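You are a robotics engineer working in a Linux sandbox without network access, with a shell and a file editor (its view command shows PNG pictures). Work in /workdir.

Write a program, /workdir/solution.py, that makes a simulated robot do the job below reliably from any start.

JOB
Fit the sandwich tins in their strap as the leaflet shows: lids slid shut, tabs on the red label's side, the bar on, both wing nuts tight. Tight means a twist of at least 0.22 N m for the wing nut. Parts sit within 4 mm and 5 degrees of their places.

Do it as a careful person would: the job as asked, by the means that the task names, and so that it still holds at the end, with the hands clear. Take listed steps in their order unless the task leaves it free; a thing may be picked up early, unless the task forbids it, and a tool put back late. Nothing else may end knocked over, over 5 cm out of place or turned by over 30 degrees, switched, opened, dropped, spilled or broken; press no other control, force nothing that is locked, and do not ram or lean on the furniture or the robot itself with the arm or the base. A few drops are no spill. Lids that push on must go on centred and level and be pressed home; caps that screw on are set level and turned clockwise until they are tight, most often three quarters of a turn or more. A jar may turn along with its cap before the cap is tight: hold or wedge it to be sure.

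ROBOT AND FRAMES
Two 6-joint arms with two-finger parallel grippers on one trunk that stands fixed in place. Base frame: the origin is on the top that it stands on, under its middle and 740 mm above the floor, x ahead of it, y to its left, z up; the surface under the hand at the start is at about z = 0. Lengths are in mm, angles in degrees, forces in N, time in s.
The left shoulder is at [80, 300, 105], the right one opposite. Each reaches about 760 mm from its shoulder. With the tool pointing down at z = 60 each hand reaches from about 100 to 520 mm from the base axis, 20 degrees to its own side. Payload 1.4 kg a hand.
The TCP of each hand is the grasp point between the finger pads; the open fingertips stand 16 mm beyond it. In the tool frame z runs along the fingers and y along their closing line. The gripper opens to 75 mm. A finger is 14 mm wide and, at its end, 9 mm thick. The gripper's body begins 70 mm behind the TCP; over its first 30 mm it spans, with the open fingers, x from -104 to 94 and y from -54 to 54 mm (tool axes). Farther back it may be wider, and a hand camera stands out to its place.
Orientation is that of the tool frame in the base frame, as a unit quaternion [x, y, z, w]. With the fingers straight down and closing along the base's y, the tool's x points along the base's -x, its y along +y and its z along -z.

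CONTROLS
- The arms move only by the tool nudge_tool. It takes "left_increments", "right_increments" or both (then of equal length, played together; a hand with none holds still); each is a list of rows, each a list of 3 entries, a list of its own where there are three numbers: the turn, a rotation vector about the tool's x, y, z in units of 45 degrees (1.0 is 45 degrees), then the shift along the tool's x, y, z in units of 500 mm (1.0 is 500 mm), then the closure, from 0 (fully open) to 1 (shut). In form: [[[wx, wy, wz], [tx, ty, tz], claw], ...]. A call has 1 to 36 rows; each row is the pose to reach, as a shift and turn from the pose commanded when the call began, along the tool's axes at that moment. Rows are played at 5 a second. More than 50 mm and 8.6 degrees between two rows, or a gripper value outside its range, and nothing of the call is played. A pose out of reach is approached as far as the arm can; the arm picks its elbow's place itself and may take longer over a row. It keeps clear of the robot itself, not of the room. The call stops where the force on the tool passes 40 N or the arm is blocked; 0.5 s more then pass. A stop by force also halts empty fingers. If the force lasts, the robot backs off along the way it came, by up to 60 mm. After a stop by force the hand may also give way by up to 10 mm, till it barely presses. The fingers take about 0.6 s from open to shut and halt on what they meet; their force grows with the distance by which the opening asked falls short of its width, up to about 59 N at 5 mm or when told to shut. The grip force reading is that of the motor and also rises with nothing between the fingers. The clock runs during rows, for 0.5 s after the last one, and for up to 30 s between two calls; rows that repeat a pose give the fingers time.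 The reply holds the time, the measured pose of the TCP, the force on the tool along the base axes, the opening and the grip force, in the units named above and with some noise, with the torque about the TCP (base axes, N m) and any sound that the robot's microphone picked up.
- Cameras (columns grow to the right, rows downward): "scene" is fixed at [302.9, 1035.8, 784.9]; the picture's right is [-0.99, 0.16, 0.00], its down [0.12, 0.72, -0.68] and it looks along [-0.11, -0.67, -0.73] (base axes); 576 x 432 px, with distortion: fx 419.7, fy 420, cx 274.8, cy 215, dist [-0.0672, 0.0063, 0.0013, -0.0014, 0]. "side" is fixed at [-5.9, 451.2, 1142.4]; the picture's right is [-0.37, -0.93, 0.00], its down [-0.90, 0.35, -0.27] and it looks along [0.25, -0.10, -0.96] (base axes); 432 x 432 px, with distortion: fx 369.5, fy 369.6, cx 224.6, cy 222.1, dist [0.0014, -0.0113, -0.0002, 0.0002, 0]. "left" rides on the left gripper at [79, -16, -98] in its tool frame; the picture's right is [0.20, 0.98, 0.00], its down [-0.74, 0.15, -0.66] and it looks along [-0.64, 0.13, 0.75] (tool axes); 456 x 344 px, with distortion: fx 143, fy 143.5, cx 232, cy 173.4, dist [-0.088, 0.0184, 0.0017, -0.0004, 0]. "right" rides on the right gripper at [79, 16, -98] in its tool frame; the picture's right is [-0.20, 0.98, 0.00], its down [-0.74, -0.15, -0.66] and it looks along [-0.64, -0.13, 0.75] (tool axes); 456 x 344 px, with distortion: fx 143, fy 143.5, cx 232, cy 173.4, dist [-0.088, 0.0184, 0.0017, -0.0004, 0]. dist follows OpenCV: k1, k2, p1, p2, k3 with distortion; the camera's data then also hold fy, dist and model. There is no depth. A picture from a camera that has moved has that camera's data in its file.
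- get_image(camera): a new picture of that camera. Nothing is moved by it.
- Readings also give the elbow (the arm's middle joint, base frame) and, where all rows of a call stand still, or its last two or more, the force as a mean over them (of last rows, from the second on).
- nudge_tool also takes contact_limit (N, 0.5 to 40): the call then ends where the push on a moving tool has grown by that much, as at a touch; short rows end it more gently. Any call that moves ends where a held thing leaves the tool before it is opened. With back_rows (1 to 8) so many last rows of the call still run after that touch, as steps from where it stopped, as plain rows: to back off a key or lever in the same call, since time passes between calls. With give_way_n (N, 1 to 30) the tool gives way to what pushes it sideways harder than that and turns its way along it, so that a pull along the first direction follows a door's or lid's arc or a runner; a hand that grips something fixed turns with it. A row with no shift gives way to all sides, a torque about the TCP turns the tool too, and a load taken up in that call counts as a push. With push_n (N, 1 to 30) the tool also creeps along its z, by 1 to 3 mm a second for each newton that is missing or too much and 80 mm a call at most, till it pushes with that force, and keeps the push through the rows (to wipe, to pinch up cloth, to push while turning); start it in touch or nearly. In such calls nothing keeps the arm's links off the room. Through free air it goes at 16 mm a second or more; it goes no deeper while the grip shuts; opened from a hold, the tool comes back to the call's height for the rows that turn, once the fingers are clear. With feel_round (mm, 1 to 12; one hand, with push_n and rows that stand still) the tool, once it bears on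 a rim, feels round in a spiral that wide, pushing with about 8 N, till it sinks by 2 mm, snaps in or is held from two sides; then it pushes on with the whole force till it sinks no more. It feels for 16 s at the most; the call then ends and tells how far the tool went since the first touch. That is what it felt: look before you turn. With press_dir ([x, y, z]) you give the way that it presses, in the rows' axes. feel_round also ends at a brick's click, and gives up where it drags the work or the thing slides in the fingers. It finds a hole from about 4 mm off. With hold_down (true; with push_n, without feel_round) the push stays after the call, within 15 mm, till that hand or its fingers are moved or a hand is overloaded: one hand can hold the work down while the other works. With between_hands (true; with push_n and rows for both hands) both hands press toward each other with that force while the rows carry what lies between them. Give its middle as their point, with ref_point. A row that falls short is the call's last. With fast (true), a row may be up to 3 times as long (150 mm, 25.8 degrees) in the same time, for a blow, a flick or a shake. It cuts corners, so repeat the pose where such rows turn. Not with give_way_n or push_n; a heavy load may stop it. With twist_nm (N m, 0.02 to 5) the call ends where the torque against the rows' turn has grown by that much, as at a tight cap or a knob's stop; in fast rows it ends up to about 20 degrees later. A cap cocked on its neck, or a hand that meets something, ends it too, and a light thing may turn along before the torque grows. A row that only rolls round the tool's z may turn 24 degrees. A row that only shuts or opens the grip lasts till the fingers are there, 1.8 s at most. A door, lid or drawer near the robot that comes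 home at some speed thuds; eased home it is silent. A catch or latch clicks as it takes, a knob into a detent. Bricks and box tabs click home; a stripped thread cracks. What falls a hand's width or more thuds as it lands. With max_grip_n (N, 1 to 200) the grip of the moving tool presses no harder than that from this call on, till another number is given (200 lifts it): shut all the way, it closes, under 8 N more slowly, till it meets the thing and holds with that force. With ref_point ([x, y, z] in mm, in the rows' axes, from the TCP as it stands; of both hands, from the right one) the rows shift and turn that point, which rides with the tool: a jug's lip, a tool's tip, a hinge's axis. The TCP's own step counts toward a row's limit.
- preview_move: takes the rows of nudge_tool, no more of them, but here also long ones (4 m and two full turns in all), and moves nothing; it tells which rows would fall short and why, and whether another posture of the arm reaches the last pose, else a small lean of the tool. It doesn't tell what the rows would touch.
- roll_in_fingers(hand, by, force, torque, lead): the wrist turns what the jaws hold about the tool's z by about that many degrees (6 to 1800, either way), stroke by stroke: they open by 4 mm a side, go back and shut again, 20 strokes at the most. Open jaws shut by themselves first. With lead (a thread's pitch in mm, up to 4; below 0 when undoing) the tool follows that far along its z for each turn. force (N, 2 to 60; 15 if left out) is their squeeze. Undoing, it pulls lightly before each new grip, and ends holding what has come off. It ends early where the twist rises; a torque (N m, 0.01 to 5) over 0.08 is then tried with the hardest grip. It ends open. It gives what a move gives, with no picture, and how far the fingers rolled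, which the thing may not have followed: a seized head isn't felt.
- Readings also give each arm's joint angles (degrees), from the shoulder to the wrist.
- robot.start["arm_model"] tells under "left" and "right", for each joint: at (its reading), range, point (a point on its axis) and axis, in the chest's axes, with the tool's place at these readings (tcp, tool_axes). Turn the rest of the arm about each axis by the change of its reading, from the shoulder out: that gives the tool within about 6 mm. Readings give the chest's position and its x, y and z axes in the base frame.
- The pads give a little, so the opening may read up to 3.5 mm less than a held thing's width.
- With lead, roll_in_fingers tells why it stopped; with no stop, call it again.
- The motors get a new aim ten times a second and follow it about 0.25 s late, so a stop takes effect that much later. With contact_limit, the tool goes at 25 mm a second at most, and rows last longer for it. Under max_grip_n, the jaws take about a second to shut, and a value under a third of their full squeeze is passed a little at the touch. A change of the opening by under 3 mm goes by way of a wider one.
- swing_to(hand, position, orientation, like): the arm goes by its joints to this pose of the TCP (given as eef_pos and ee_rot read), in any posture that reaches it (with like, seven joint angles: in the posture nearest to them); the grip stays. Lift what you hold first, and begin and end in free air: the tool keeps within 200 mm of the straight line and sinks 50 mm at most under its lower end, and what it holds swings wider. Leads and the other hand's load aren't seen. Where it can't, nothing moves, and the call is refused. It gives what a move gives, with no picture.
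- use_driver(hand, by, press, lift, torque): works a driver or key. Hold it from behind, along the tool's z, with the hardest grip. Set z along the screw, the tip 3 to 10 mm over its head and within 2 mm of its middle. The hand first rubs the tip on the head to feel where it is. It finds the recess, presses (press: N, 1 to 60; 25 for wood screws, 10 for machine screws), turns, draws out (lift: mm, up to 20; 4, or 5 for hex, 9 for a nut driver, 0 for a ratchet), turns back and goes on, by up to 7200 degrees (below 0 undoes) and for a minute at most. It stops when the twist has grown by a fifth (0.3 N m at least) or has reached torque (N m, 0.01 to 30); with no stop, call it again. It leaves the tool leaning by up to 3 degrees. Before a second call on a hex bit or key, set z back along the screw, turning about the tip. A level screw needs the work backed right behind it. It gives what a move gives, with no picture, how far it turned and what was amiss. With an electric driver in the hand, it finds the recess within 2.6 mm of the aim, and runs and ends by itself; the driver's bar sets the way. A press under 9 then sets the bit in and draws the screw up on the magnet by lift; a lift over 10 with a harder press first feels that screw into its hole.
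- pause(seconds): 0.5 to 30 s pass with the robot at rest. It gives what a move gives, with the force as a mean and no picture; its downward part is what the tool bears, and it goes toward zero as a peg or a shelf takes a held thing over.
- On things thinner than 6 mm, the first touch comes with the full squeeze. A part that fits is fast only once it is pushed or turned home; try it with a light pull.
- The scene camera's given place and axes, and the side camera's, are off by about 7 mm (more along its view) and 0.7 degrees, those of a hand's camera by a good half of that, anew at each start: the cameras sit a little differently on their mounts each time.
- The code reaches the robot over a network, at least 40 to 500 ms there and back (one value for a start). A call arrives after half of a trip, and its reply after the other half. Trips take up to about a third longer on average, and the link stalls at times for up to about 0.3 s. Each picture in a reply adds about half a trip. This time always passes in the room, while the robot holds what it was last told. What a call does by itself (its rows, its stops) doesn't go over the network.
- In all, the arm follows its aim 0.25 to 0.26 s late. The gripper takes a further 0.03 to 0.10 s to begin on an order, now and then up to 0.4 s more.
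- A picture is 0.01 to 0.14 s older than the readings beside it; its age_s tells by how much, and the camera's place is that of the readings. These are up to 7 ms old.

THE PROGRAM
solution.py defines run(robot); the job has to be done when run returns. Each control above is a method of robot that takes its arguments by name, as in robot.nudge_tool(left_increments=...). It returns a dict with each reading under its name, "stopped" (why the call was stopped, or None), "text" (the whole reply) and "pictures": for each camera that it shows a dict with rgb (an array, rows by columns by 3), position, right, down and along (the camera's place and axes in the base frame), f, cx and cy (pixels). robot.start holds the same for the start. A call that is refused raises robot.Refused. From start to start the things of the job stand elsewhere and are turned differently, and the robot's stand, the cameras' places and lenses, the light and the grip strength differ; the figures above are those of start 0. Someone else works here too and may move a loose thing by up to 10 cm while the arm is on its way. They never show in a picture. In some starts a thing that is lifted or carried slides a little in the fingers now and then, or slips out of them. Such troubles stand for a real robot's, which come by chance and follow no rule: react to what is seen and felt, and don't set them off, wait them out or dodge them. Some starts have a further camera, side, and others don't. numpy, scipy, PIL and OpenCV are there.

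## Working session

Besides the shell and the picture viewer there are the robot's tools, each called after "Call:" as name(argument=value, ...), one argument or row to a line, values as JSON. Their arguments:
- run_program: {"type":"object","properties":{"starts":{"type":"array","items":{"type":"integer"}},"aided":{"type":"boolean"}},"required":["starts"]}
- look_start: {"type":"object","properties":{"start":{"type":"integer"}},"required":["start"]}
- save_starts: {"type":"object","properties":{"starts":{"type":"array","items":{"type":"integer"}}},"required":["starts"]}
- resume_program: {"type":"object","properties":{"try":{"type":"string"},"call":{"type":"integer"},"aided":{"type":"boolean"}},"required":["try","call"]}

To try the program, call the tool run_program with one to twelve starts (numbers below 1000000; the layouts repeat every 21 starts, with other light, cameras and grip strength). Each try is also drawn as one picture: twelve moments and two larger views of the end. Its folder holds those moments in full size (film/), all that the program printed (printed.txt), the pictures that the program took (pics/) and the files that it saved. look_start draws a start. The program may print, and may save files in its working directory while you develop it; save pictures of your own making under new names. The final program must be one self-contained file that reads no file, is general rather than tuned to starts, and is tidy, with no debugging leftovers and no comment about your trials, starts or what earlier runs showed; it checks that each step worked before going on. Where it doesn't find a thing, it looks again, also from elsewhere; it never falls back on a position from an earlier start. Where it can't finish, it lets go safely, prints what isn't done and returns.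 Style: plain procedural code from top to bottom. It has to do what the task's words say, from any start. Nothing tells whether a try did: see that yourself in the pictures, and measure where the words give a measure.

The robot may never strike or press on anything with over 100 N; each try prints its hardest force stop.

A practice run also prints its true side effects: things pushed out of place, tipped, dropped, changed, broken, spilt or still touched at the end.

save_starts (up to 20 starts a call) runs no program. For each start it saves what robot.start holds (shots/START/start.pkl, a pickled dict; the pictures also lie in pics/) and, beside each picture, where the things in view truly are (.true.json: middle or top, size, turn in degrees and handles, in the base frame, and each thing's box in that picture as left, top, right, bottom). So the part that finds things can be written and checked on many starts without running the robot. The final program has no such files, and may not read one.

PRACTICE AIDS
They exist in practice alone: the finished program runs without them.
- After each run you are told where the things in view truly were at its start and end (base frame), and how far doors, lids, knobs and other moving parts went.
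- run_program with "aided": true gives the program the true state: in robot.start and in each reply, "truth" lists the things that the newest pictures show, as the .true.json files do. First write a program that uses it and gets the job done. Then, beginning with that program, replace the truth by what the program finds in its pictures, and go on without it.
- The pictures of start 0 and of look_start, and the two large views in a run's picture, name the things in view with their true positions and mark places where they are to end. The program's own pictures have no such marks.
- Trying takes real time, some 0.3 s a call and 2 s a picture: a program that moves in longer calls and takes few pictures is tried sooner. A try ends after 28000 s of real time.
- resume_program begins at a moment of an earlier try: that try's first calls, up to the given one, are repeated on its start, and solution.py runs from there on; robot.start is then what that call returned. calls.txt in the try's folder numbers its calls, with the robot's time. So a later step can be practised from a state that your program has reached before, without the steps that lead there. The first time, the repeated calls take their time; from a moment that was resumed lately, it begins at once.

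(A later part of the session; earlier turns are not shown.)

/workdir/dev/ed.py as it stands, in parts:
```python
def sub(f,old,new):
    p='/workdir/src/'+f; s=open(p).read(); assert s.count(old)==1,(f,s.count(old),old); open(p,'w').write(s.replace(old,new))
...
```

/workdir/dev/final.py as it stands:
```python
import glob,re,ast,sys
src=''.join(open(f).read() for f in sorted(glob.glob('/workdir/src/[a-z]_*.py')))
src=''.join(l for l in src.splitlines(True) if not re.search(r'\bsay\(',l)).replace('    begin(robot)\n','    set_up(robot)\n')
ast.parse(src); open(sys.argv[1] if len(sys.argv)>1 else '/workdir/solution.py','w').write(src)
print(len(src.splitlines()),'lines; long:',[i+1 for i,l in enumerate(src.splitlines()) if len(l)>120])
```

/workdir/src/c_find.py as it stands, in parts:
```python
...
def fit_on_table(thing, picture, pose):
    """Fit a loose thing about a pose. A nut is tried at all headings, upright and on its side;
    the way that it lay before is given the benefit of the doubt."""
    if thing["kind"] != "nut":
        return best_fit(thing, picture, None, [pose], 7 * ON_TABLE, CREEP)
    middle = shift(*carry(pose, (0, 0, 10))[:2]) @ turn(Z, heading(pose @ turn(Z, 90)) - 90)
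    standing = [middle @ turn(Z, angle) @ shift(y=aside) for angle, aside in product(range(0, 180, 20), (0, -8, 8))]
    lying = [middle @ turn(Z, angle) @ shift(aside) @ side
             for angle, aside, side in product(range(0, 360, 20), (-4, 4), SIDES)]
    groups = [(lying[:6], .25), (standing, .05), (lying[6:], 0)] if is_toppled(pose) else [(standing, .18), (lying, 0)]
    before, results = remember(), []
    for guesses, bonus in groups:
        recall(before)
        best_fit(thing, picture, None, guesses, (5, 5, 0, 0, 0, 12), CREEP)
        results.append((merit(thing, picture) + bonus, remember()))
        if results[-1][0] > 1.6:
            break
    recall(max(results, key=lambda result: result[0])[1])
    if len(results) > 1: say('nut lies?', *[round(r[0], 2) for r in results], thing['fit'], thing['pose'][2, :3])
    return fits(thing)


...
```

```bash
cd /workdir; cat src/f_handle.py
```

```text
# ---------------------------------------------------------------- looking

# The azimuth, reach and roll of the places to look from.
SURVEY = [*product((-55, -20, 15, 50, 85), [230], [0]), *product((90, 55, 20, -10, -40), [270], [90])]
SECOND_SURVEY = [*product((-70, -35, 0, 35, 70), [290], [-90]), *product((65, 30, 0, -35, -70), [280], [0])]


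def calibrate_camera():
    """The fingers show how the camera sits on the hand. Along its view it can be far off."""
    pictures, results = [], []
    for width in (30, FULL_OPENING):
        set_opening(width)
        pictures.append(take_picture())
    for along in (0, -8, 8, -16, 16):
        S["camera"]["pose"] = given_mount(pictures[-1]) @ shift(z=along)
        for _ in range(2):
            put(S["camera"], S["hand"], S["camera"]["pose"], (3, 3, 7, .4, .4, .4))
            share = sum(fit_shapes(picture, [S["hand"]])[0] or 0 for picture in pictures)
        results.append((share, remember()))
    recall(max(results, key=lambda result: result[0])[1])


def pictures_from(places):
    travel(overlook(*places[0]))
    pictures = [take_picture()]
    for place in places[1:]:
        follow(swing(here(), overlook(*place)))
        pictures.append(take_picture())
    return pictures


def missing(kind=None):
    return [t for t in S["things"] if t["pose"] is None and kind in (None, t["kind"])]


def search_table():
    """Look over the whole table, from a second set of places if need be, for all that is missing."""
    pictures = []
    for places in (SURVEY, SECOND_SURVEY):
        pictures += pictures_from(places)
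        if missing("strap"):
            find_strap(pictures)
        for kind in list(COUNTS)[1:]:
            if missing(kind) and not missing("strap"):
                find(missing(kind), pictures)
        if not missing():
            break
    else:
        raise Trouble("could not find: " + ", ".join(t["kind"] for t in missing()))
    for picture in pictures:
        match(picture)
    x, y = cells(WORK_AREA)
    S["table"] = np.any([colour_layer(pictures, "wood", 0, WORK_AREA) > .5]
                        + [covered(t["kind"], place_of(t), x, y, 45) for t in known(*SHAPES)], axis=0)


def find_nearby(thing, picture):
    """Find a loose thing on the table at or near its last place, and tell whether it shows clearly.
    If it does not, that place is kept."""
    memory, was, kind = remember(), place_of(thing), thing["kind"]
    if (kind == "nut" or is_upright(thing)) and fit_on_table(thing, picture, was) and shows_clearly(thing, picture):
        return True
    recall(memory)
    find([thing], [picture], around(was, dict(strap=360, bar=360, nut=140).get(kind, 170)))
    say('REFIND', thing['kind'], None if thing['pose'] is None else (step_between(was, thing['pose']), round(thing['fit'], 2)))
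    if thing["pose"] is not None and shows_clearly(thing, picture):
        points = carry(inverse(place_of(S["camera"])) @ place_of(thing), body_points(kind))
        if in_picture(picture, points).mean() > .7:
            return True
    recall(memory)
    return False


def look():
    """Take a picture and bring all poses up to date with it, also those of things that were moved."""
    picture = take_picture()
    match(picture)
    for thing in known("strap", "tin", "lid", "bar"):
        if thing["parent"] is None and is_astray(thing):
            find_nearby(thing, picture)
    return picture


def look_around(thing):
    """Find a loose thing, however it lies, from three places above where it was, else from all over the table."""
    azimuth, reach = np.clip(azimuth_of(place_of(thing)), -45, 90), np.clip(from_shoulder(thing) - 130, 230, 290)
    pictures = pictures_from([(azimuth + aside, reach) for aside in (-22, 22, 0)])
    if thing["kind"] == "nut":
        find([thing], pictures, around(place_of(thing), 220))
    elif not (find_nearby(thing, pictures[-1]) if thing is S["strap"] else find_fallen(thing, pictures)):
        thing["pose"] = None
    if thing["pose"] is None:
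        search_table()


def locate(thing):
    """Make sure where a loose thing is: from here if it shows, else from elsewhere."""
    picture = look()
    if not (fits(thing) and thing["kind"] != "nut" or find_nearby(thing, picture)):
        look_around(thing)


def fell_on_studs(thing):
    """Look whether the bar or a nut, let go right over its place, has come to sit there."""
    seats = dict(bar=[shift(z=POST_TOP) @ turn(Z, angle) for angle in (0, 180)],
                 nut=[shift(0, y, THREAD_START) @ turn(Z, angle) for y in STUDS for angle in range(0, 180, 20)])
    was, memory = inverse(place_of(S["strap"])) @ place_of(thing), remember()
    near = [seat for seat in seats.get(thing["kind"], []) if np.linalg.norm((seat - was)[:2, 3]) < 25]
    if near:
        best_fit(thing, take_picture(), S["strap"], near, (1, 1, 1, .5, .5, 8 * (thing["kind"] == "nut")), CREEP)
        say('ON STUDS?', thing['kind'], thing['fit'], step_between(np.eye(4), thing['pose']))
        if share_found(thing) > CLEAR_FIT[thing["kind"]]:
            return True
    recall(memory)
    return False


# ---------------------------------------------------------------- picking and putting down

HOVER = dict(tin=42, lid=35, bar=30, nut=35)  # how far above its grip the hand stops to look
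SQUEEZE = dict(tin=40, lid=55, bar=55, nut=65)  # N
# How far a thing can be off, in the tool's axes, once the fingers have shut on it and after a slip.
IN_HAND = dict(tin=(1, .3, 1, .4, 1, .5), lid=(1, .3, 1, .4, 1, .5), bar=(.7, .3, .7, .4, .3, .3),
               nut=(.8, .3, .6, 1, 1.5, 3))
SLIPPED = dict(tin=(4, .4, 4, .5, 5, .5), lid=(4, .4, 3, .5, 5, .5), bar=(3, .3, 2, .4, 3, .3),
               nut=(2, .3, 2, 1, 4, 3))
SLIPS = [shift(x, 0, z) @ turn(Y, angle) for x, z, angle in product((0, -8, 8), (0, 6), (0, -15, 15, -30, 30))]


def from_shoulder(thing):
    return np.linalg.norm(place_of(thing)[:2, 3] - FOOT[:2, 3])


def is_slanted(pose):
    return not is_toppled(pose) and pose[Z, Z] < .99


def backed(pose, hold, distance):
    """The tool's pose at a distance above its grip on a thing at this pose; from a slanted one, along its own z."""
    return pose @ shift(z=distance) @ hold["pose"] if is_slanted(pose) else above(pose @ hold["pose"], distance)


def ranked_grips(thing, pose, boxes, stations=None, count=1):
    """The best few grips, with their costs, for taking a thing from this pose. Given stations, a function
    from the tool's pose on the thing to its later poses, only final grips that also serve there."""
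    boxes_with_it = boxes + [(pose, limits) for limits in BOXES[thing["kind"]]]
    ranked = []
    for hold in sorted(grips_for(thing["kind"], pose), key=lambda hold: hold["cost"]):
        if len(ranked) >= count and hold["cost"] >= ranked[count - 1][0]:
            break
        if hold["final"] or not stations:
            cost = hold["cost"] + 15 * sum(hold is failed for failed in thing["failed"])
            cost += awkwardness([pose @ hold["pose"]], hold["opening"], boxes_with_it)
            if is_slanted(pose) and cost < np.inf:
                cost += awkwardness([backed(pose, hold, HOVER[thing["kind"]])], hold["opening"], boxes_with_it)
            later = stations(hold["held"]) if stations else []
            if later and cost < np.inf:
                cost += awkwardness(later, hold["width"] + 6, boxes)
            if cost < np.inf and not any(map(meets_robot, [pose @ hold["pose"]] + later[:2])):
                ranked = sorted(ranked + [(cost, hold)], key=lambda entry: entry[0])
    return ranked[:count]


def free_spots(thing, boxes):
    """Poses within easy reach at which a thing can lie on the table, well clear of all else."""
    x, y = cells(WORK_AREA)
    points = body_points(thing["kind"])
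    for reach, azimuth, yaw in product((250, 300, 350, 400, 440), range(-80, 91, 10), (0, -45, 45, 90)):
        spot = FOOT @ turn(Z, azimuth) @ shift(reach) @ turn(Z, yaw)
        if (distances(carry(spot, points), boxes).min() > 22
                and S["table"][covered(thing["kind"], spot, x, y, 30)].mean() > .97):
            yield spot


def plan_pick(thing, stations):
    """The grip to take a thing with, if there is one, and a spot to set it down first, if that is needed."""
    pose, boxes = place_of(thing), obstacles(without=thing)
    plans = [(cost, hold, None) for cost, hold in ranked_grips(thing, pose, boxes, stations)]
    if thing["kind"] != "bar" and not (plans and plans[0][0] < 45):
        grips = ranked_grips(thing, pose, boxes, count=4)
        for spot, (cost, hold) in product(free_spots(thing, boxes), grips):
            rest = spot @ hold["rest"]
            cost += 25 + np.linalg.norm(spot[:2, 3] - pose[:2, 3]) / 40
            cost += awkwardness([rest @ hold["held"]], hold["opening"] + 4, boxes)
            if cost < min([plan[0] for plan in plans], default=np.inf):
                again = (ranked_grips(thing, rest, boxes) if is_toppled(rest)
                         else ranked_grips(thing, spot, boxes, stations))
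                plans += [(cost + later, hold, rest) for later, _ in again]
    if not plans:
        return None, None
    say('plan', thing['kind'], round(from_shoulder(thing)), [(round(c), h['width'], round(h['cost']), s is not None) for c, h, s in [min(plans, key=lambda plan: plan[0])]])
    return min(plans, key=lambda plan: plan[0])[1:]


def close_on(thing, hold):
    """Shut the fingers. Tells whether they stopped at the width of the grip; the thing then goes with the hand."""
    set_opening(0, max_grip_n=SQUEEZE[thing["kind"]])
    S["hold"] = hold
    if abs(S["width"] - hold["width"] + 1) > min(3.5, .7 * hold["width"]):
        say('BAD WIDTH', thing['kind'], S['width'], hold['width'])
        if is_empty():
            thing["fit"] = 0.0
        set_opening(hold["opening"])
        return False
    off, spread = step_between(place_of(thing) @ hold["pose"], here()), np.array(IN_HAND[thing["kind"]])
    put(thing, S["hand"], inverse(hold["held"] @ twist(off * (1, 0, 1, 0, 1, 0))), spread, .3 * spread)
    return True


def is_empty():
    return S["width"] < .4 * S["hold"]["width"]


def see_held(thing):
    """Look. Tells whether the thing is still in the hand. A slip is believed if it fits clearly better."""
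    picture, small = look(), thing["kind"] == "nut"
    if is_empty():
        say('LOST', thing['kind'], S['width'])
        return False
    steady, share, was = remember(), share_found(thing), thing["pose"]
    guesses = [was] if small or fits(thing) else [slip @ was for slip in SLIPS]
    slipped = best_fit(thing, picture, S["hand"], guesses, SLIPPED[thing["kind"]], thing["drift"])
    if share_found(thing) > share + .035 or not fits(thing): say('SLIP?', thing['kind'], share, share_found(thing), step_between(inverse(was), inverse(thing['pose'])))
    if not slipped or share_found(thing) < share + (.1 if small else .05):
        recall(steady)
    return not is_astray(thing)


def let_go(thing, parent=None, height=0.0):
    """Open the fingers. The thing is then taken to lie flat at this height on its new parent."""
    pose = inverse(place_of(parent)) @ place_of(thing)
    set_opening(S["hold"]["opening"] - 3)
    spread = 2 * ON_TABLE + (0 if parent is None else np.array([0, 0, .5, .5, .5, 0]))
    put(thing, parent, shift(*pose[:2, 3], height) @ turn(Z, heading(pose)), spread, CREEP)


def off_by(thing, pose):
    """By how much a thing is off a pose: three shifts and three turns, in the axes of that pose."""
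    return step_between(pose, place_of(thing))


def tool_for(thing, pose):
    """The pose of the tool that gives the held thing this pose."""
    return pose @ inverse(thing["pose"])


def set_down(thing, spot):
    """Lay the held thing on the table at a spot, draw back and see where it is."""
    if not is_empty():
        carry_low(thing, above(tool_for(thing, spot), OVER_TABLE))
        if see_held(thing):
            move(above(tool_for(thing, spot), 12))
    if not is_empty():
        press(shift(z=-3) @ tool_for(thing, spot), 7)
    let_go(thing, None, REST_TOP * (thing["kind"] == "bar"))
    move(above(here(), HOVER[thing["kind"]]))
    if not fell_on_studs(thing):
        locate(thing)


def put_aside(thing):
    """Set the held thing down at the nearest free spot; the bar goes back on its rest."""
    boxes, pose = obstacles(), place_of(thing)
    spots = (S["rests"][-1:] if thing["kind"] == "bar"
             else [spot @ S["hold"]["rest"] for spot in free_spots(thing, boxes)])
    set_down(thing, min(spots, key=lambda spot: awkwardness([tool_for(thing, spot)], S["hold"]["opening"], boxes)
                        + gap_between(spot, pose)[0] / 40))


def grasp(thing, hold):
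    """Shut the fingers on a thing. Tells whether they hold it; if not, it has been located anew."""
    kind, planned = thing["kind"], place_of(thing)
    set_opening(hold["opening"])
    travel(backed(planned, hold, HOVER[kind]))
    locate(thing)
    if kind != "lid" and gap_between(planned, place_of(thing))[1] > 160:
        put(thing, None, thing["pose"] @ turn(Z, 180), ON_TABLE, CREEP)
    distance, angle = gap_between(planned, place_of(thing))
    if distance > 10 or angle > 10 or gap_between(here(), planned @ hold["pose"])[0] > HOVER[kind] + 20:
        say('replan', kind, distance, angle)
        return False
    move(backed(place_of(thing), hold, HOVER[kind] - 8))
    planned = place_of(thing)
    for height in (HOVER[kind] - 18, 6, 0, 0, 0, 0):
        free = ease(backed(place_of(thing), hold, height))
        look()
        gone = is_astray(thing) or gap_between(planned, place_of(thing))[0] > 10
        miss = (here() - place_of(thing) @ hold["pose"])[:3, 3] * (1, 1, 1.5 if free else .8)
        if gone or np.linalg.norm(miss) < 2.2 and not height:
            break
    say('grip', kind, step_between(place_of(thing) @ hold["pose"], here()), thing['fit'], S['reply']['left_wrist_force'])
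    if np.linalg.norm(miss) < 4 and not gone and close_on(thing, hold):
        return True
    thing["failed"].append(hold)
    move(backed(planned, hold, HOVER[kind]))
    locate(thing)
    return False


def pick(thing, hold):
    """Take a loose thing and lift it. Tells whether it is in the hand; if not, it has been located anew."""
    if not grasp(thing, hold):
        return False
    spot = place_of(thing)
    if thing["kind"] != "nut":
        spot = shift(*spot[:2, 3], REST_TOP * (thing["kind"] == "bar")) @ turn(Z, heading(spot))
    say(before := thing["pose"], quiet=True)
    move(above(here(), OVER_TABLE + 3))
    if see_held(thing):
        say('held', S['width'], step_between(inverse(before), inverse(thing['pose'])), thing['fit'])
        return True
    thing["failed"].append(hold)
    set_down(thing, spot)
    return False


def fetch(thing, stations):
    """Get a thing into the hand with a grip that serves at the stations."""
    for attempt in range(14):
        hold, spot = plan_pick(thing, stations)
        if hold is None or attempt in (6, 10):
            say('NO PLAN', attempt, hold is None, thing['kind'], step_between(np.eye(4), place_of(thing)))
            look_around(thing)
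        elif pick(thing, hold):
            if spot is None:
                return
            set_down(thing, spot)
    raise Trouble("could not pick up a " + thing["kind"])


def bring(thing, stations):
    """Carry a thing to just above the first of the stations. Tells whether it arrived, held fit for all of them."""
    if not is_held(thing):
        fetch(thing, stations)
    for _ in range(3):
        carry_low(thing, above(stations(inverse(thing["pose"]))[0], 4))
        if not see_held(thing):
            break
        if not (fits(S["strap"]) or find_nearby(S["strap"], take_picture())):
            put_aside(thing)
            look_around(S["strap"])
            return False
        poses = stations(inverse(thing["pose"]))
        if awkwardness(poses, S["width"], obstacles()) == np.inf:
            say('UNFIT HOLD', thing['kind'], min(map(joint_room, poses)))
            break
        if gap_between(here(), above(poses[0], 4))[0] < 15:
            move(poses[0])
            return True
    put_aside(thing)
    return False


def home_in(thing, goal, tolerance):
    """Look and correct until the held thing has the pose that the function gives. Tells whether it is still held."""
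    for _ in range(4):
        if not see_held(thing):
            return False
        distance, angle = gap_between(place_of(thing), goal())
        if max(distance, angle) < tolerance:
            break
        ease(tool_for(thing, goal()))
    return True


def lower(thing, goal):
    """Press the held thing down to the pose that the function gives. Tells whether it got down there."""
    for _ in range(2):
        press(shift(z=-2) @ tool_for(thing, goal()), 7)
        doubt(S["strap"], .5 * ON_TABLE)
        held, off = see_held(thing), off_by(thing, goal())
        say('lower', thing['kind'], off, thing['fit'], S['reply']['left_wrist_force'])
        if not held or off[Z] < 2.5 or np.abs(np.delete(off, Z)).max() > 2:
            break
    return held and off[Z] < 2.5


def rub(thing, goal, radius):
    """Move the held thing in a spiral about a goal, pressing lightly on what it rests on, so that it can drop in."""
    centre = shift(z=off_by(thing, goal)[Z] - 2) @ tool_for(thing, goal)
    angles = np.arange(30, 750, 30)
    spiral = [shift(*turn(Z, angle)[:2, 0] * radius * min(angle / 360, 1)) @ centre for angle in angles]
    follow(spiral + [centre], in_touch=True, contact_limit=14)
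```

```bash
cd /workdir; cat src/g_steps.py src/h_run.py; cat dev/t65.py dev/t64.py dev/sum.sh
```

```text
# ---------------------------------------------------------------- the steps of the leaflet

LID_TRAVEL = 93.0  # from where only the lid's front edge lies on the tin
BAR_LIMITS = 3.5, 4, 2, 1, 3, 1.5
PITCH = 1.0
TIGHT, TWIST_AIM = .28, .33  # N m; both leave a margin over what the job asks, for the noise of the reading


def on(parent, x=0.0, y=0.0, z=0.0):
    return place_of(parent) @ shift(x, y, z)


def sits_at(thing, pose, limits):
    return not is_astray(thing) and (np.abs(off_by(thing, pose)) < limits).all()


def leave(thing, parent, height):
    """Let go of a thing on its parent, draw back and look at it."""
    let_go(thing, parent, height)
    doubt(S["strap"], ON_TABLE)
    move(above(here(), HOVER[thing["kind"]]))
    look()
    say('left', thing['kind'], step_between(np.eye(4), thing['pose']), thing['fit'])


def take_as_loose(thing):
    """A thing did not stay where it was fitted: find out where it is."""
    put(thing, None, place_of(thing) @ shift(z=-place_of(thing)[2, 3]), 7 * ON_TABLE, CREEP)
    locate(thing)


def seat_tin(tin, pocket):
    def seat(height=0.0):
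        return on(S["strap"], 0, pocket, TIN_SEAT + height)

    if not bring(tin, lambda held: [seat(height) @ held for height in (30, 0)]):
        return False
    if not (home_in(tin, lambda: seat(25), 1) and lower(tin, seat) and sits_at(tin, seat(), (4, 4, 3, 4, 4, 4))):
        move(above(here(), 30))
        return False
    leave(tin, S["strap"], TIN_SEAT)
    return sits_at(tin, seat(), (3.5, 3.5, 2, 3, 3, 4))


def lid_track(tin, back, height=0.0):
    return on(tin, -back, 0, LID_SEAT + height)


def slide(lid, tin, back, height, force, slack):
    """Slide the held lid along its track. Tells whether it is then in line, and within the slack of that place."""
    press(tool_for(lid, lid_track(tin, back, height)), force)
    doubt(tin, ON_TABLE)
    doubt(S["strap"], 1.5 * ON_TABLE)
    held = see_held(lid)
    say('lid', off_by(lid, lid_track(tin, 0)), lid['fit'], tin['fit'], S['reply']['left_wrist_force'])
    return held and sits_at(lid, lid_track(tin, max(back, 0)), (slack, 2.5, 4, 3, 7, 4))


def start_lid(lid, tin):
    """Press the lid's front edge on the tin's rim and slide its rails under the lips. Tells whether they went in."""
    places = (LID_TRAVEL, 12), (LID_TRAVEL, 0), (0, 0)
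    if not bring(lid, lambda held: [lid_track(tin, *place) @ held for place in places]):
        return False
    if not home_in(lid, lambda: lid_track(tin, LID_TRAVEL, 5), .9):
        return False
    return slide(lid, tin, LID_TRAVEL, -2.2, 10, 5) and slide(lid, tin, 68, -2.2, 8, 13)


def slide_lid(lid, tin):
    started = grasp(lid, S["hold"]) if lid["parent"] is tin else start_lid(lid, tin) and slide(lid, tin, 45, -1, 8, 25)
    if started and slide(lid, tin, 8, -1, 8, 25):
        for force, gap in ((6, .8), (8, 1.5), (10, 2.5)):
            if slide(lid, tin, -7, -1, force, 20) and off_by(lid, lid_track(tin, 0))[X] > -gap:
                leave(lid, tin, LID_SEAT)
                return sits_at(lid, lid_track(tin, 0), (3.5, 3, 2, 3, 3, 4))
    if is_held(lid):
        press(tool_for(lid, lid_track(tin, LID_TRAVEL + 3, off_by(lid, lid_track(tin, 0))[Z])), 15)
        move(above(here(), 15))
    return False


def gauge_bar(bar):
    """Look at the ends of the bar, which the hand camera cannot see once the bar is held."""
    set_opening(FULL_OPENING)
    for end in STUDS:
        if abs(off_by(bar, place_of(S["strap"]))[3 + Z]) > 90:
            put(bar, bar["parent"], bar["pose"] @ turn(Z, 180), 2 * ON_TABLE, CREEP)
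        views = [on(bar, -45, end, 95) @ pointing(0, tilt) for tilt in (10, 20, 30, 40, 50)]
        views = [view for view in views if awkwardness([view], FULL_OPENING, obstacles()) < 5]
        if views:
            travel(views[0])
            locate(bar)
            say('gauge', off_by(bar, place_of(S["strap"])), bar['fit'])
    if bar["parent"] is None:
        S["rests"].append(place_of(bar))


def lay_bar(bar, strap):
    def level(height):
        return on(strap, 0, 0, height)

    if not is_held(bar):
        gauge_bar(bar)
        if sits_at(bar, level(POST_TOP), BAR_LIMITS):
            put(bar, strap, shift(z=POST_TOP), ON_TABLE, CREEP)
            return True
    if not bring(bar, lambda held: [level(height) @ held for height in (STUD_TOP + 10, POST_TOP)]):
        return False
    if not home_in(bar, lambda: level(STUD_TOP + 4), .6):
        return False
    for radius in (0, 4, 7):
        if radius:
            rub(bar, level(POST_TOP), radius)
        if lower(bar, lambda: level(POST_TOP)):
            break
    if not sits_at(bar, level(POST_TOP), (4, 7, 2.5, 1.5, 4, 1.5)):
        move(tool_for(bar, level(STUD_TOP + 20)))
        return False
    bar["pose"] = inverse(here()) @ level(POST_TOP)
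    leave(bar, strap, POST_TOP)
    return sits_at(bar, level(POST_TOP), BAR_LIMITS)


def over_stud(stud, height, roll, held):
    """The tool's pose when it holds a nut at this height on a stud, rolled so far from the arm's plane."""
    foot = on(S["strap"], y=stud)
    return shift(*foot[:2, 3], height) @ turn(Z, azimuth_of(foot) + roll - heading(held @ turn(Z, 90)) + 90) @ held


def roll_at(stud, tool):
    return (heading(tool @ turn(Z, 90)) - heading(over_stud(stud, 0, 0, tool) @ turn(Z, 90)) + 180) % 360 - 180


def leave_on_stud(nut, stud):
    """Open the fingers clear of the wings. The nut stays on its stud."""
    pose = inverse(place_of(S["strap"])) @ place_of(nut)
    set_opening(50)
    height = np.clip(pose[2, 3], NUT_SEAT, THREAD_START)
    put(nut, S["strap"], shift(0, stud, height) @ turn(Z, heading(pose)), (.5, .5, 1, 1, 1, 6), (.1, .1, .3, .1, .1, 1))
    doubt(S["strap"], .5 * ON_TABLE)


def start_nut(nut, stud):
    """Put a nut on its stud and lower it to the thread."""
    def centred(height):
        return over_stud(stud, height, 0, inverse(nut["pose"])) @ nut["pose"]

    if not bring(nut, lambda held: [over_stud(stud, height, 0, held) for height in (STUD_TOP + 10, THREAD_START)]):
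        return False
    if (home_in(nut, lambda: centred(STUD_TOP + 3), .7) and lower(nut, lambda: centred(THREAD_START))
            and sits_at(nut, centred(THREAD_START), (3.5, 3.5, 3, 8, 8, 180))):
        leave_on_stud(nut, stud)
        return True
    move(tool_for(nut, centred(STUD_TOP + 10)))
    return False


def plan_strokes(nut, stud):
    """How far the wrist can roll to either side at a stud, and the grips to use. Quarter turns take two grips."""
    boxes = obstacles(without=nut)
    for limit, tilt in [(90, 0), (90, 10), (45, 10), (45, 20), (45, 30), (45, 40)]:
        held = across_wings(tilt)["held"]
        poses = [over_stud(stud, height, roll, held)
                 for height in (NUT_SEAT, THREAD_START) for roll in np.linspace(-limit - 8, limit + 8, 7)]
        if awkwardness(poses, 50, boxes) < 10:
            say('strokes', limit, tilt)
            return limit, both_ways([across_wings(tilt)] + [across_hub(tilt)] * (limit < 90))
    raise Trouble("no room to turn a nut")


def arc(stud, held, height, start, end, step):
    """Tool poses about a stud from one roll to another, sinking with the thread when they turn clockwise."""
    rolls = np.linspace(start, end, int(abs(end - start) / step) + 2)[1:]
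    return [over_stud(stud, height - PITCH * max(start - roll, 0) / 360, roll, held) for roll in rolls]


def regrip_nut(nut, stud, limit, grips):
    """Wind the open hand back and shut it on the nut. Tells whether it holds the nut."""
    rolls = [roll_at(stud, place_of(nut) @ hold["pose"]) for hold in grips]
    roll, hold = max((entry for entry in zip(rolls, grips) if entry[0] < limit + 8), key=lambda entry: entry[0])
    follow(arc(stud, hold["held"], place_of(nut)[2, 3] + 1, roll_at(stud, here()), roll, 6))
    picture = look()
    if not fits(nut):
        best_fit(nut, picture, S["strap"], [nut["pose"] @ turn(Z, angle) for angle in range(-60, 100, 20)],
                 (.5, .5, 2, 1, 1, 10), nut["drift"])
    roll = roll_at(stud, place_of(nut) @ hold["pose"])
    say('regrip', hold['width'], roll, step_between(np.eye(4), nut['pose']), nut['fit'])
    if abs(roll) > limit + 15:
        return False
    move(over_stud(stud, place_of(nut)[2, 3], roll, hold["held"]))
    return close_on(nut, hold)


def wring_nut(stud, limit, friction):
    """Turn the held nut on in small steps until it is tight or the grip begins to give. Gives the most twist read."""
    axis, tool, twists = shift(*on(S["strap"], y=stud)[:2, 3]), here(), [0.0]
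    for angle in np.arange(4, min(roll_at(stud, tool) + limit + 10, 29), 3):
        follow([axis @ turn(Z, -angle) @ inverse(axis) @ tool] * 4, in_touch=True)
        twists.append(S["reply"]["left_wrist_torque"][Z] - friction)
        if not max(twists) - .07 < twists[-1] < TWIST_AIM:
            break
    say('wring', roll_at(stud, tool), S['reply']['left_grasp_force'], np.array(twists) * 100)
    return max(twists)


def tighten_nut(nut, stud):
    """Turn a nut stroke by stroke until it resists, then wring it. Tells whether it is tight and down on the bar."""
    limit, grips = plan_strokes(nut, stud)
    running, tight = [], False
    for _ in range(int(12 * 180 / limit)):
        if tight or not any(regrip_nut(nut, stud, limit, grips) for _ in range(3)):
            break
        stroke = arc(stud, S["hold"]["held"], place_of(nut)[2, 3] - .8, roll_at(stud, here()), -limit, 6)
        if follow(stroke, twist_nm=.2):
            tight = wring_nut(stud, limit, np.median(running or [.1])) > TIGHT
        else:
            running.append(S["reply"]["left_wrist_torque"][Z])
        leave_on_stud(nut, stud)
    move(above(here(), HOVER["nut"]))
    look()
    say('tight', tight, len(running), step_between(np.eye(4), nut['pose']), nut['fit'])
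    return tight and place_of(nut)[2, 3] < NUT_SEAT + 3


def fit_nut(nut, stud):
    if nut["parent"] is not S["strap"] and not start_nut(nut, stud):
        return False
    return tighten_nut(nut, stud)


# ---------------------------------------------------------------- the job

def next_thing(kind):
    """The loose thing to fit next: the nut on the side of the first stud, else the nearest that can be gripped."""
    loose = [t for t in known(kind) if not t["done"]]
    if kind == "nut":
        return min(loose, key=lambda nut: off_by(nut, place_of(S["strap"]))[Y])
    return min(loose, key=lambda t: (not ranked_grips(t, place_of(t), obstacles(without=t)), from_shoulder(t)))


def complete(step, kind, place):
    """Fit a loose thing of this kind at a place. After two failed attempts it is taken anew."""
    thing = next_thing(kind)
    for attempt in range(6):
        if step(thing, place):
            thing["done"] = True
            return
        say('AGAIN', kind)
        if is_held(thing) and (attempt % 2 or is_empty()):
            put_aside(thing)
        elif root(thing) is S["strap"] and is_astray(thing):
            take_as_loose(thing)
    raise Trouble("could not fit a " + kind)


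def withdraw():
    """Set down what is still in the hand and move it clear."""
    for thing in filter(is_held, known()):
        with suppress(Trouble, S["robot"].Refused):
            put_aside(thing)
    with suppress(S["robot"].Refused):
        move(above(here(), 30))
        travel(overlook(10))


def run(robot):
    begin(robot)
    try:
        park_right_arm()
        travel(overlook(*SURVEY[0]))
        calibrate_camera()
        search_table()
        S["rests"] = [place_of(bar) for bar in known("bar")]
        for pocket in POCKETS:
            complete(seat_tin, "tin", pocket)
        for tin in sorted(known("tin"), key=lambda tin: tin["pose"][1, 3]):
            complete(slide_lid, "lid", tin)
        complete(lay_bar, "bar", S["strap"])
        for stud in STUDS:
            complete(fit_nut, "nut", stud)
    except (Trouble, robot.Refused) as trouble:
        left = [t["kind"] for t in S["things"] if not t["done"] and t["kind"] in GRIPS]
        print(f"Stopped: {trouble}. Not fitted: {', '.join(left)}.")
    withdraw()
from t64 import *
real=lib.fit_on_table; ims=[]
def fot(thing,picture,pose):
    ok=real(thing,picture,pose)
    if thing['kind']=='nut':
        print(ok,pose[:2,3],place_of(thing)[:3,3].round(),round(share_found(thing),2),round(gleam(thing,picture),2),gap_between(place_of(S['camera']),pose)[0])
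        u=project(picture,carry(inverse(place_of(S['camera'])),place_of(thing)[:3,3])).astype(int); x,y=np.clip(u,30,(426,314))
        ims.extend([draw(picture,t,5,None,(x-30,y-30,x+30,y+30)) for t in ([],[thing])])
    return ok
lib.fit_on_table=fot; lib.say=lambda *a,**k:print(*a)
survey(sys.argv[1]); mont(ims,4)
from t56 import *
import lib
def survey(run):
    C=load(run); set_up(Fake(C,run)); ks=[i for i,c in enumerate(C) if c[0]=='get_image']; it=iter(ks); 
    real=lib.take_picture
    def tp():
        lib.take_picture=real; p=picture_at(C,run,next(it)); lib.take_picture=tp; return p
    lib.take_picture=tp; lib.set_opening=lib.travel=lib.follow=lambda *a,**k:None; lib.swing=lambda *a:None
    try: calibrate_camera(); search_table()
    finally: lib.take_picture=real
if __name__=='__main__':
  for run in sys.argv[1:]:
    t0=time.time()
    try: survey(run)
    except Exception as e: print(run,'ERR',repr(e)); continue
    T=truth(int(run.split('start')[1])); line=run[9:]+' %.0fs'%(time.time()-t0)+str(S['arm'][3:6].round(1))
    for t in known('strap','tin','lid','bar','nut'):
        e=min([place_of(t)[:2,3]-x[1] for x in T if x[0]==t['kind']],key=np.linalg.norm); line+=' %s%s%d,%d'%(t['kind'][0],'T'*int(is_toppled(t['pose'])),*e.round())
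    print(line,flush=True)
cd /workdir/runs; for r in $1; do echo "== $r"; grep -E "AGAIN|LOST|REFIND|FALLEN|NO PLAN|UNFIT|BAD|ROUTE -[0-9]{2}|heard|left the tool|passed its|STUDS|replan|blocked" $r/log.txt | grep -v preview | sed 's/np.float64//g; s/array//; s/stopped in row//; s/; the commanded.*//' | cut -c1-125 | head -${2:-14}; done
```

```bash
cd /workdir/dev; export OMP_NUM_THREADS=1; time python t65.py 038_start150 2>&1 | cut -c1-160
```

```text
nut lies? 1.4 1.28 0.6574348003428138 [0. 0. 1.]
True [ 90. 118.] [ 90. 119.   0.] 0.66 0.56 278.4429776444619
nut lies? 0.9 0.97 0.3555598035010682 [-0.94  0.33 -0.05]
False [ 90. 118.] [ 96. 118.   8.] 0.36 0.61 506.53134815406855
nut lies? 1.6 1.65 0.7716802431974383 [-0.89  0.   -0.45]
True [ 90. 118.] [ 92. 121.  11.] 0.77 0.87 352.31112073847993
True [216. 385.] [216. 385.   0.] 0.75 0.93 304.49684401228933
real	1m14.168s
user	1m13.464s
sys	0m1.157s
```

View /workdir/view/a.png

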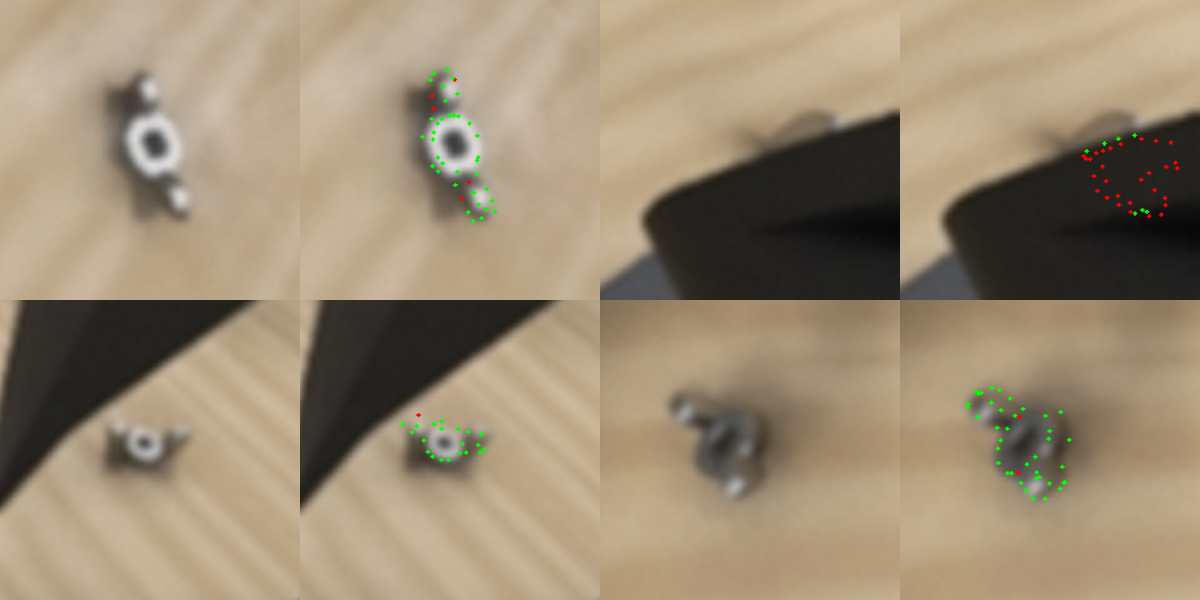

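```bash
cd /workdir; python - <<'E'
import sys; sys.path.insert(0,'dev')
from ed import *
sub('src/c_find.py','if results[-1][0] > 1.6:','if results[-1][0] > 1.55:')
E
grep -n "1.55" src/c_find.py; cat dev/ed.py | head -20; cat dev/build.py; cat dev/y4.py; cat dev/t9.py | head -60
```

```text
def sub(f,old,new):
    p='/workdir/src/'+f; s=open(p).read(); assert s.count(old)==1,(f,s.count(old),old); open(p,'w').write(s.replace(old,new))
def between(f,a,b,new):
    p='/workdir/src/'+f; s=open(p).read(); i=s.index(a); j=s.index(b,i) if b else len(s); open(p,'w').write(s[:i]+new+s[j:])
import sys,glob,pickle,base64
src=''.join(open(f).read() for f in sorted(glob.glob('/workdir/src/[a-z]_*.py')))
src+=open('/workdir/dev/wrap.py').read()+open('/workdir/dev/'+sys.argv[1]).read()
if len(sys.argv)>2:
    C=pickle.load(open('/workdir/runs/%s/log.pkl'%sys.argv[2],'rb')); k=int(sys.argv[3])
    src=src.replace('RESUME=None','RESUME=%r'%base64.b64encode(C[k+1][3]).decode()); print(C[k][0],C[k][4],'|',C[k+1][0],C[k+1][4])
compile(src,'solution.py','exec'); open('/workdir/solution.py','w').write(src)
job=run
def run(robot):
    try: job(robot)
    finally: dump()
from t6 import *
def say(*a,**k): pass
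def meets_robot(t): return False
import lib; lib.meets_robot=meets_robot
PERT=float(os.environ.get('PERT',0))
def nearest_loose(kind): return min((t for t in known(kind) if not t['done']),key=lambda t:(not ranked_grips(t,place_of(t),obstacles(without=t)),from_shoulder(t)))
def stage(s):
    class R: start=dict(left_eef_pos=[397,297,132],left_ee_rot=[0,1,0,0],left_grip_width=75,pictures=dict(left=dict(position=[0,0,0],right=[1,0,0],down=[0,1,0],along=[0,0,1])))
    set_up(R); S['rests']=[]; T=truths(s)
    for t in S['things']:
        if t['kind'] not in [k for k,_ in T]: continue
        i=[k for k,_ in T].index(t['kind']); p=T.pop(i)[1]
        if t['kind']=='bar': p=p@shift(z=14); S['rests']=[p]
        put(t,None,FOOT@turn(Z,PERT)@inverse(FOOT)@p,np.zeros(6))
    x,y=cells(WORK_AREA); l=carry(inverse(place_of(S['strap'])),np.dstack([x,y,0*x])); S['table']=within(l[...,0],l[...,1],(-330,400,-560,560))
rad=from_shoulder
def desc(t,hold,spot):
    if hold is None: return " XXX"
    return ' %s%d:%d%s'%(t['kind'][0],rad(t),hold['cost'],'' if spot is None else '>%d'%np.hypot(*(spot[:2,3]-[60,300])))
if __name__=='__main__':
  for s in map(int,sys.argv[1:]):
    stage(s); line='%2d'%s; t0=time.time(); st=S['strap']
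    for pocket in POCKETS:
        t=nearest_loose('tin')
        try: line+=desc(t,*plan_pick(t,lambda h:[on(st,0,pocket,2+z)@h for z in(0,28)]))
        except Trouble: line+=' XXX'
        put(t,st,shift(0,pocket,2),np.zeros(6)); t['done']=True
    for tin in sorted(known('tin'),key=lambda t:t['pose'][1,3]):
        t=nearest_loose('lid')
        try: line+=desc(t,*plan_pick(t,lambda h:[on(tin,-b,0,LID_SEAT+z)@h for b,z in((93,15),(93,0),(0,0))]))
        except Trouble: line+=' XXX'
        put(t,tin,shift(z=LID_SEAT),np.zeros(6)); t['done']=True
    print(line,'%.1f'%(time.time()-t0),flush=True)Traceback (most recent call last):
  File "<stdin>", line 3, in <module>
  File "/workdir/dev/ed.py", line 2, in sub
    p='/workdir/src/'+f; s=open(p).read(); assert s.count(old)==1,(f,s.count(old),old); open(p,'w').write(s.replace(old,new))
                           ~~~~^^^
FileNotFoundError: [Errno 2] No such file or directory: '/workdir/src/src/c_find.py'
```

```bash
cd /workdir; python - <<'E'
import sys; sys.path.insert(0,'dev')
from ed import *
sub('c_find.py','if results[-1][0] > 1.6:','if results[-1][0] > 1.55:')
E
grep -n "1\.55" src/c_find.py; cp -r src src_v7; python dev/build.py y4.py; python dev/final.py /tmp/f.py
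```

```text
188:        if results[-1][0] > 1.55:
1931 lines; long: []
```

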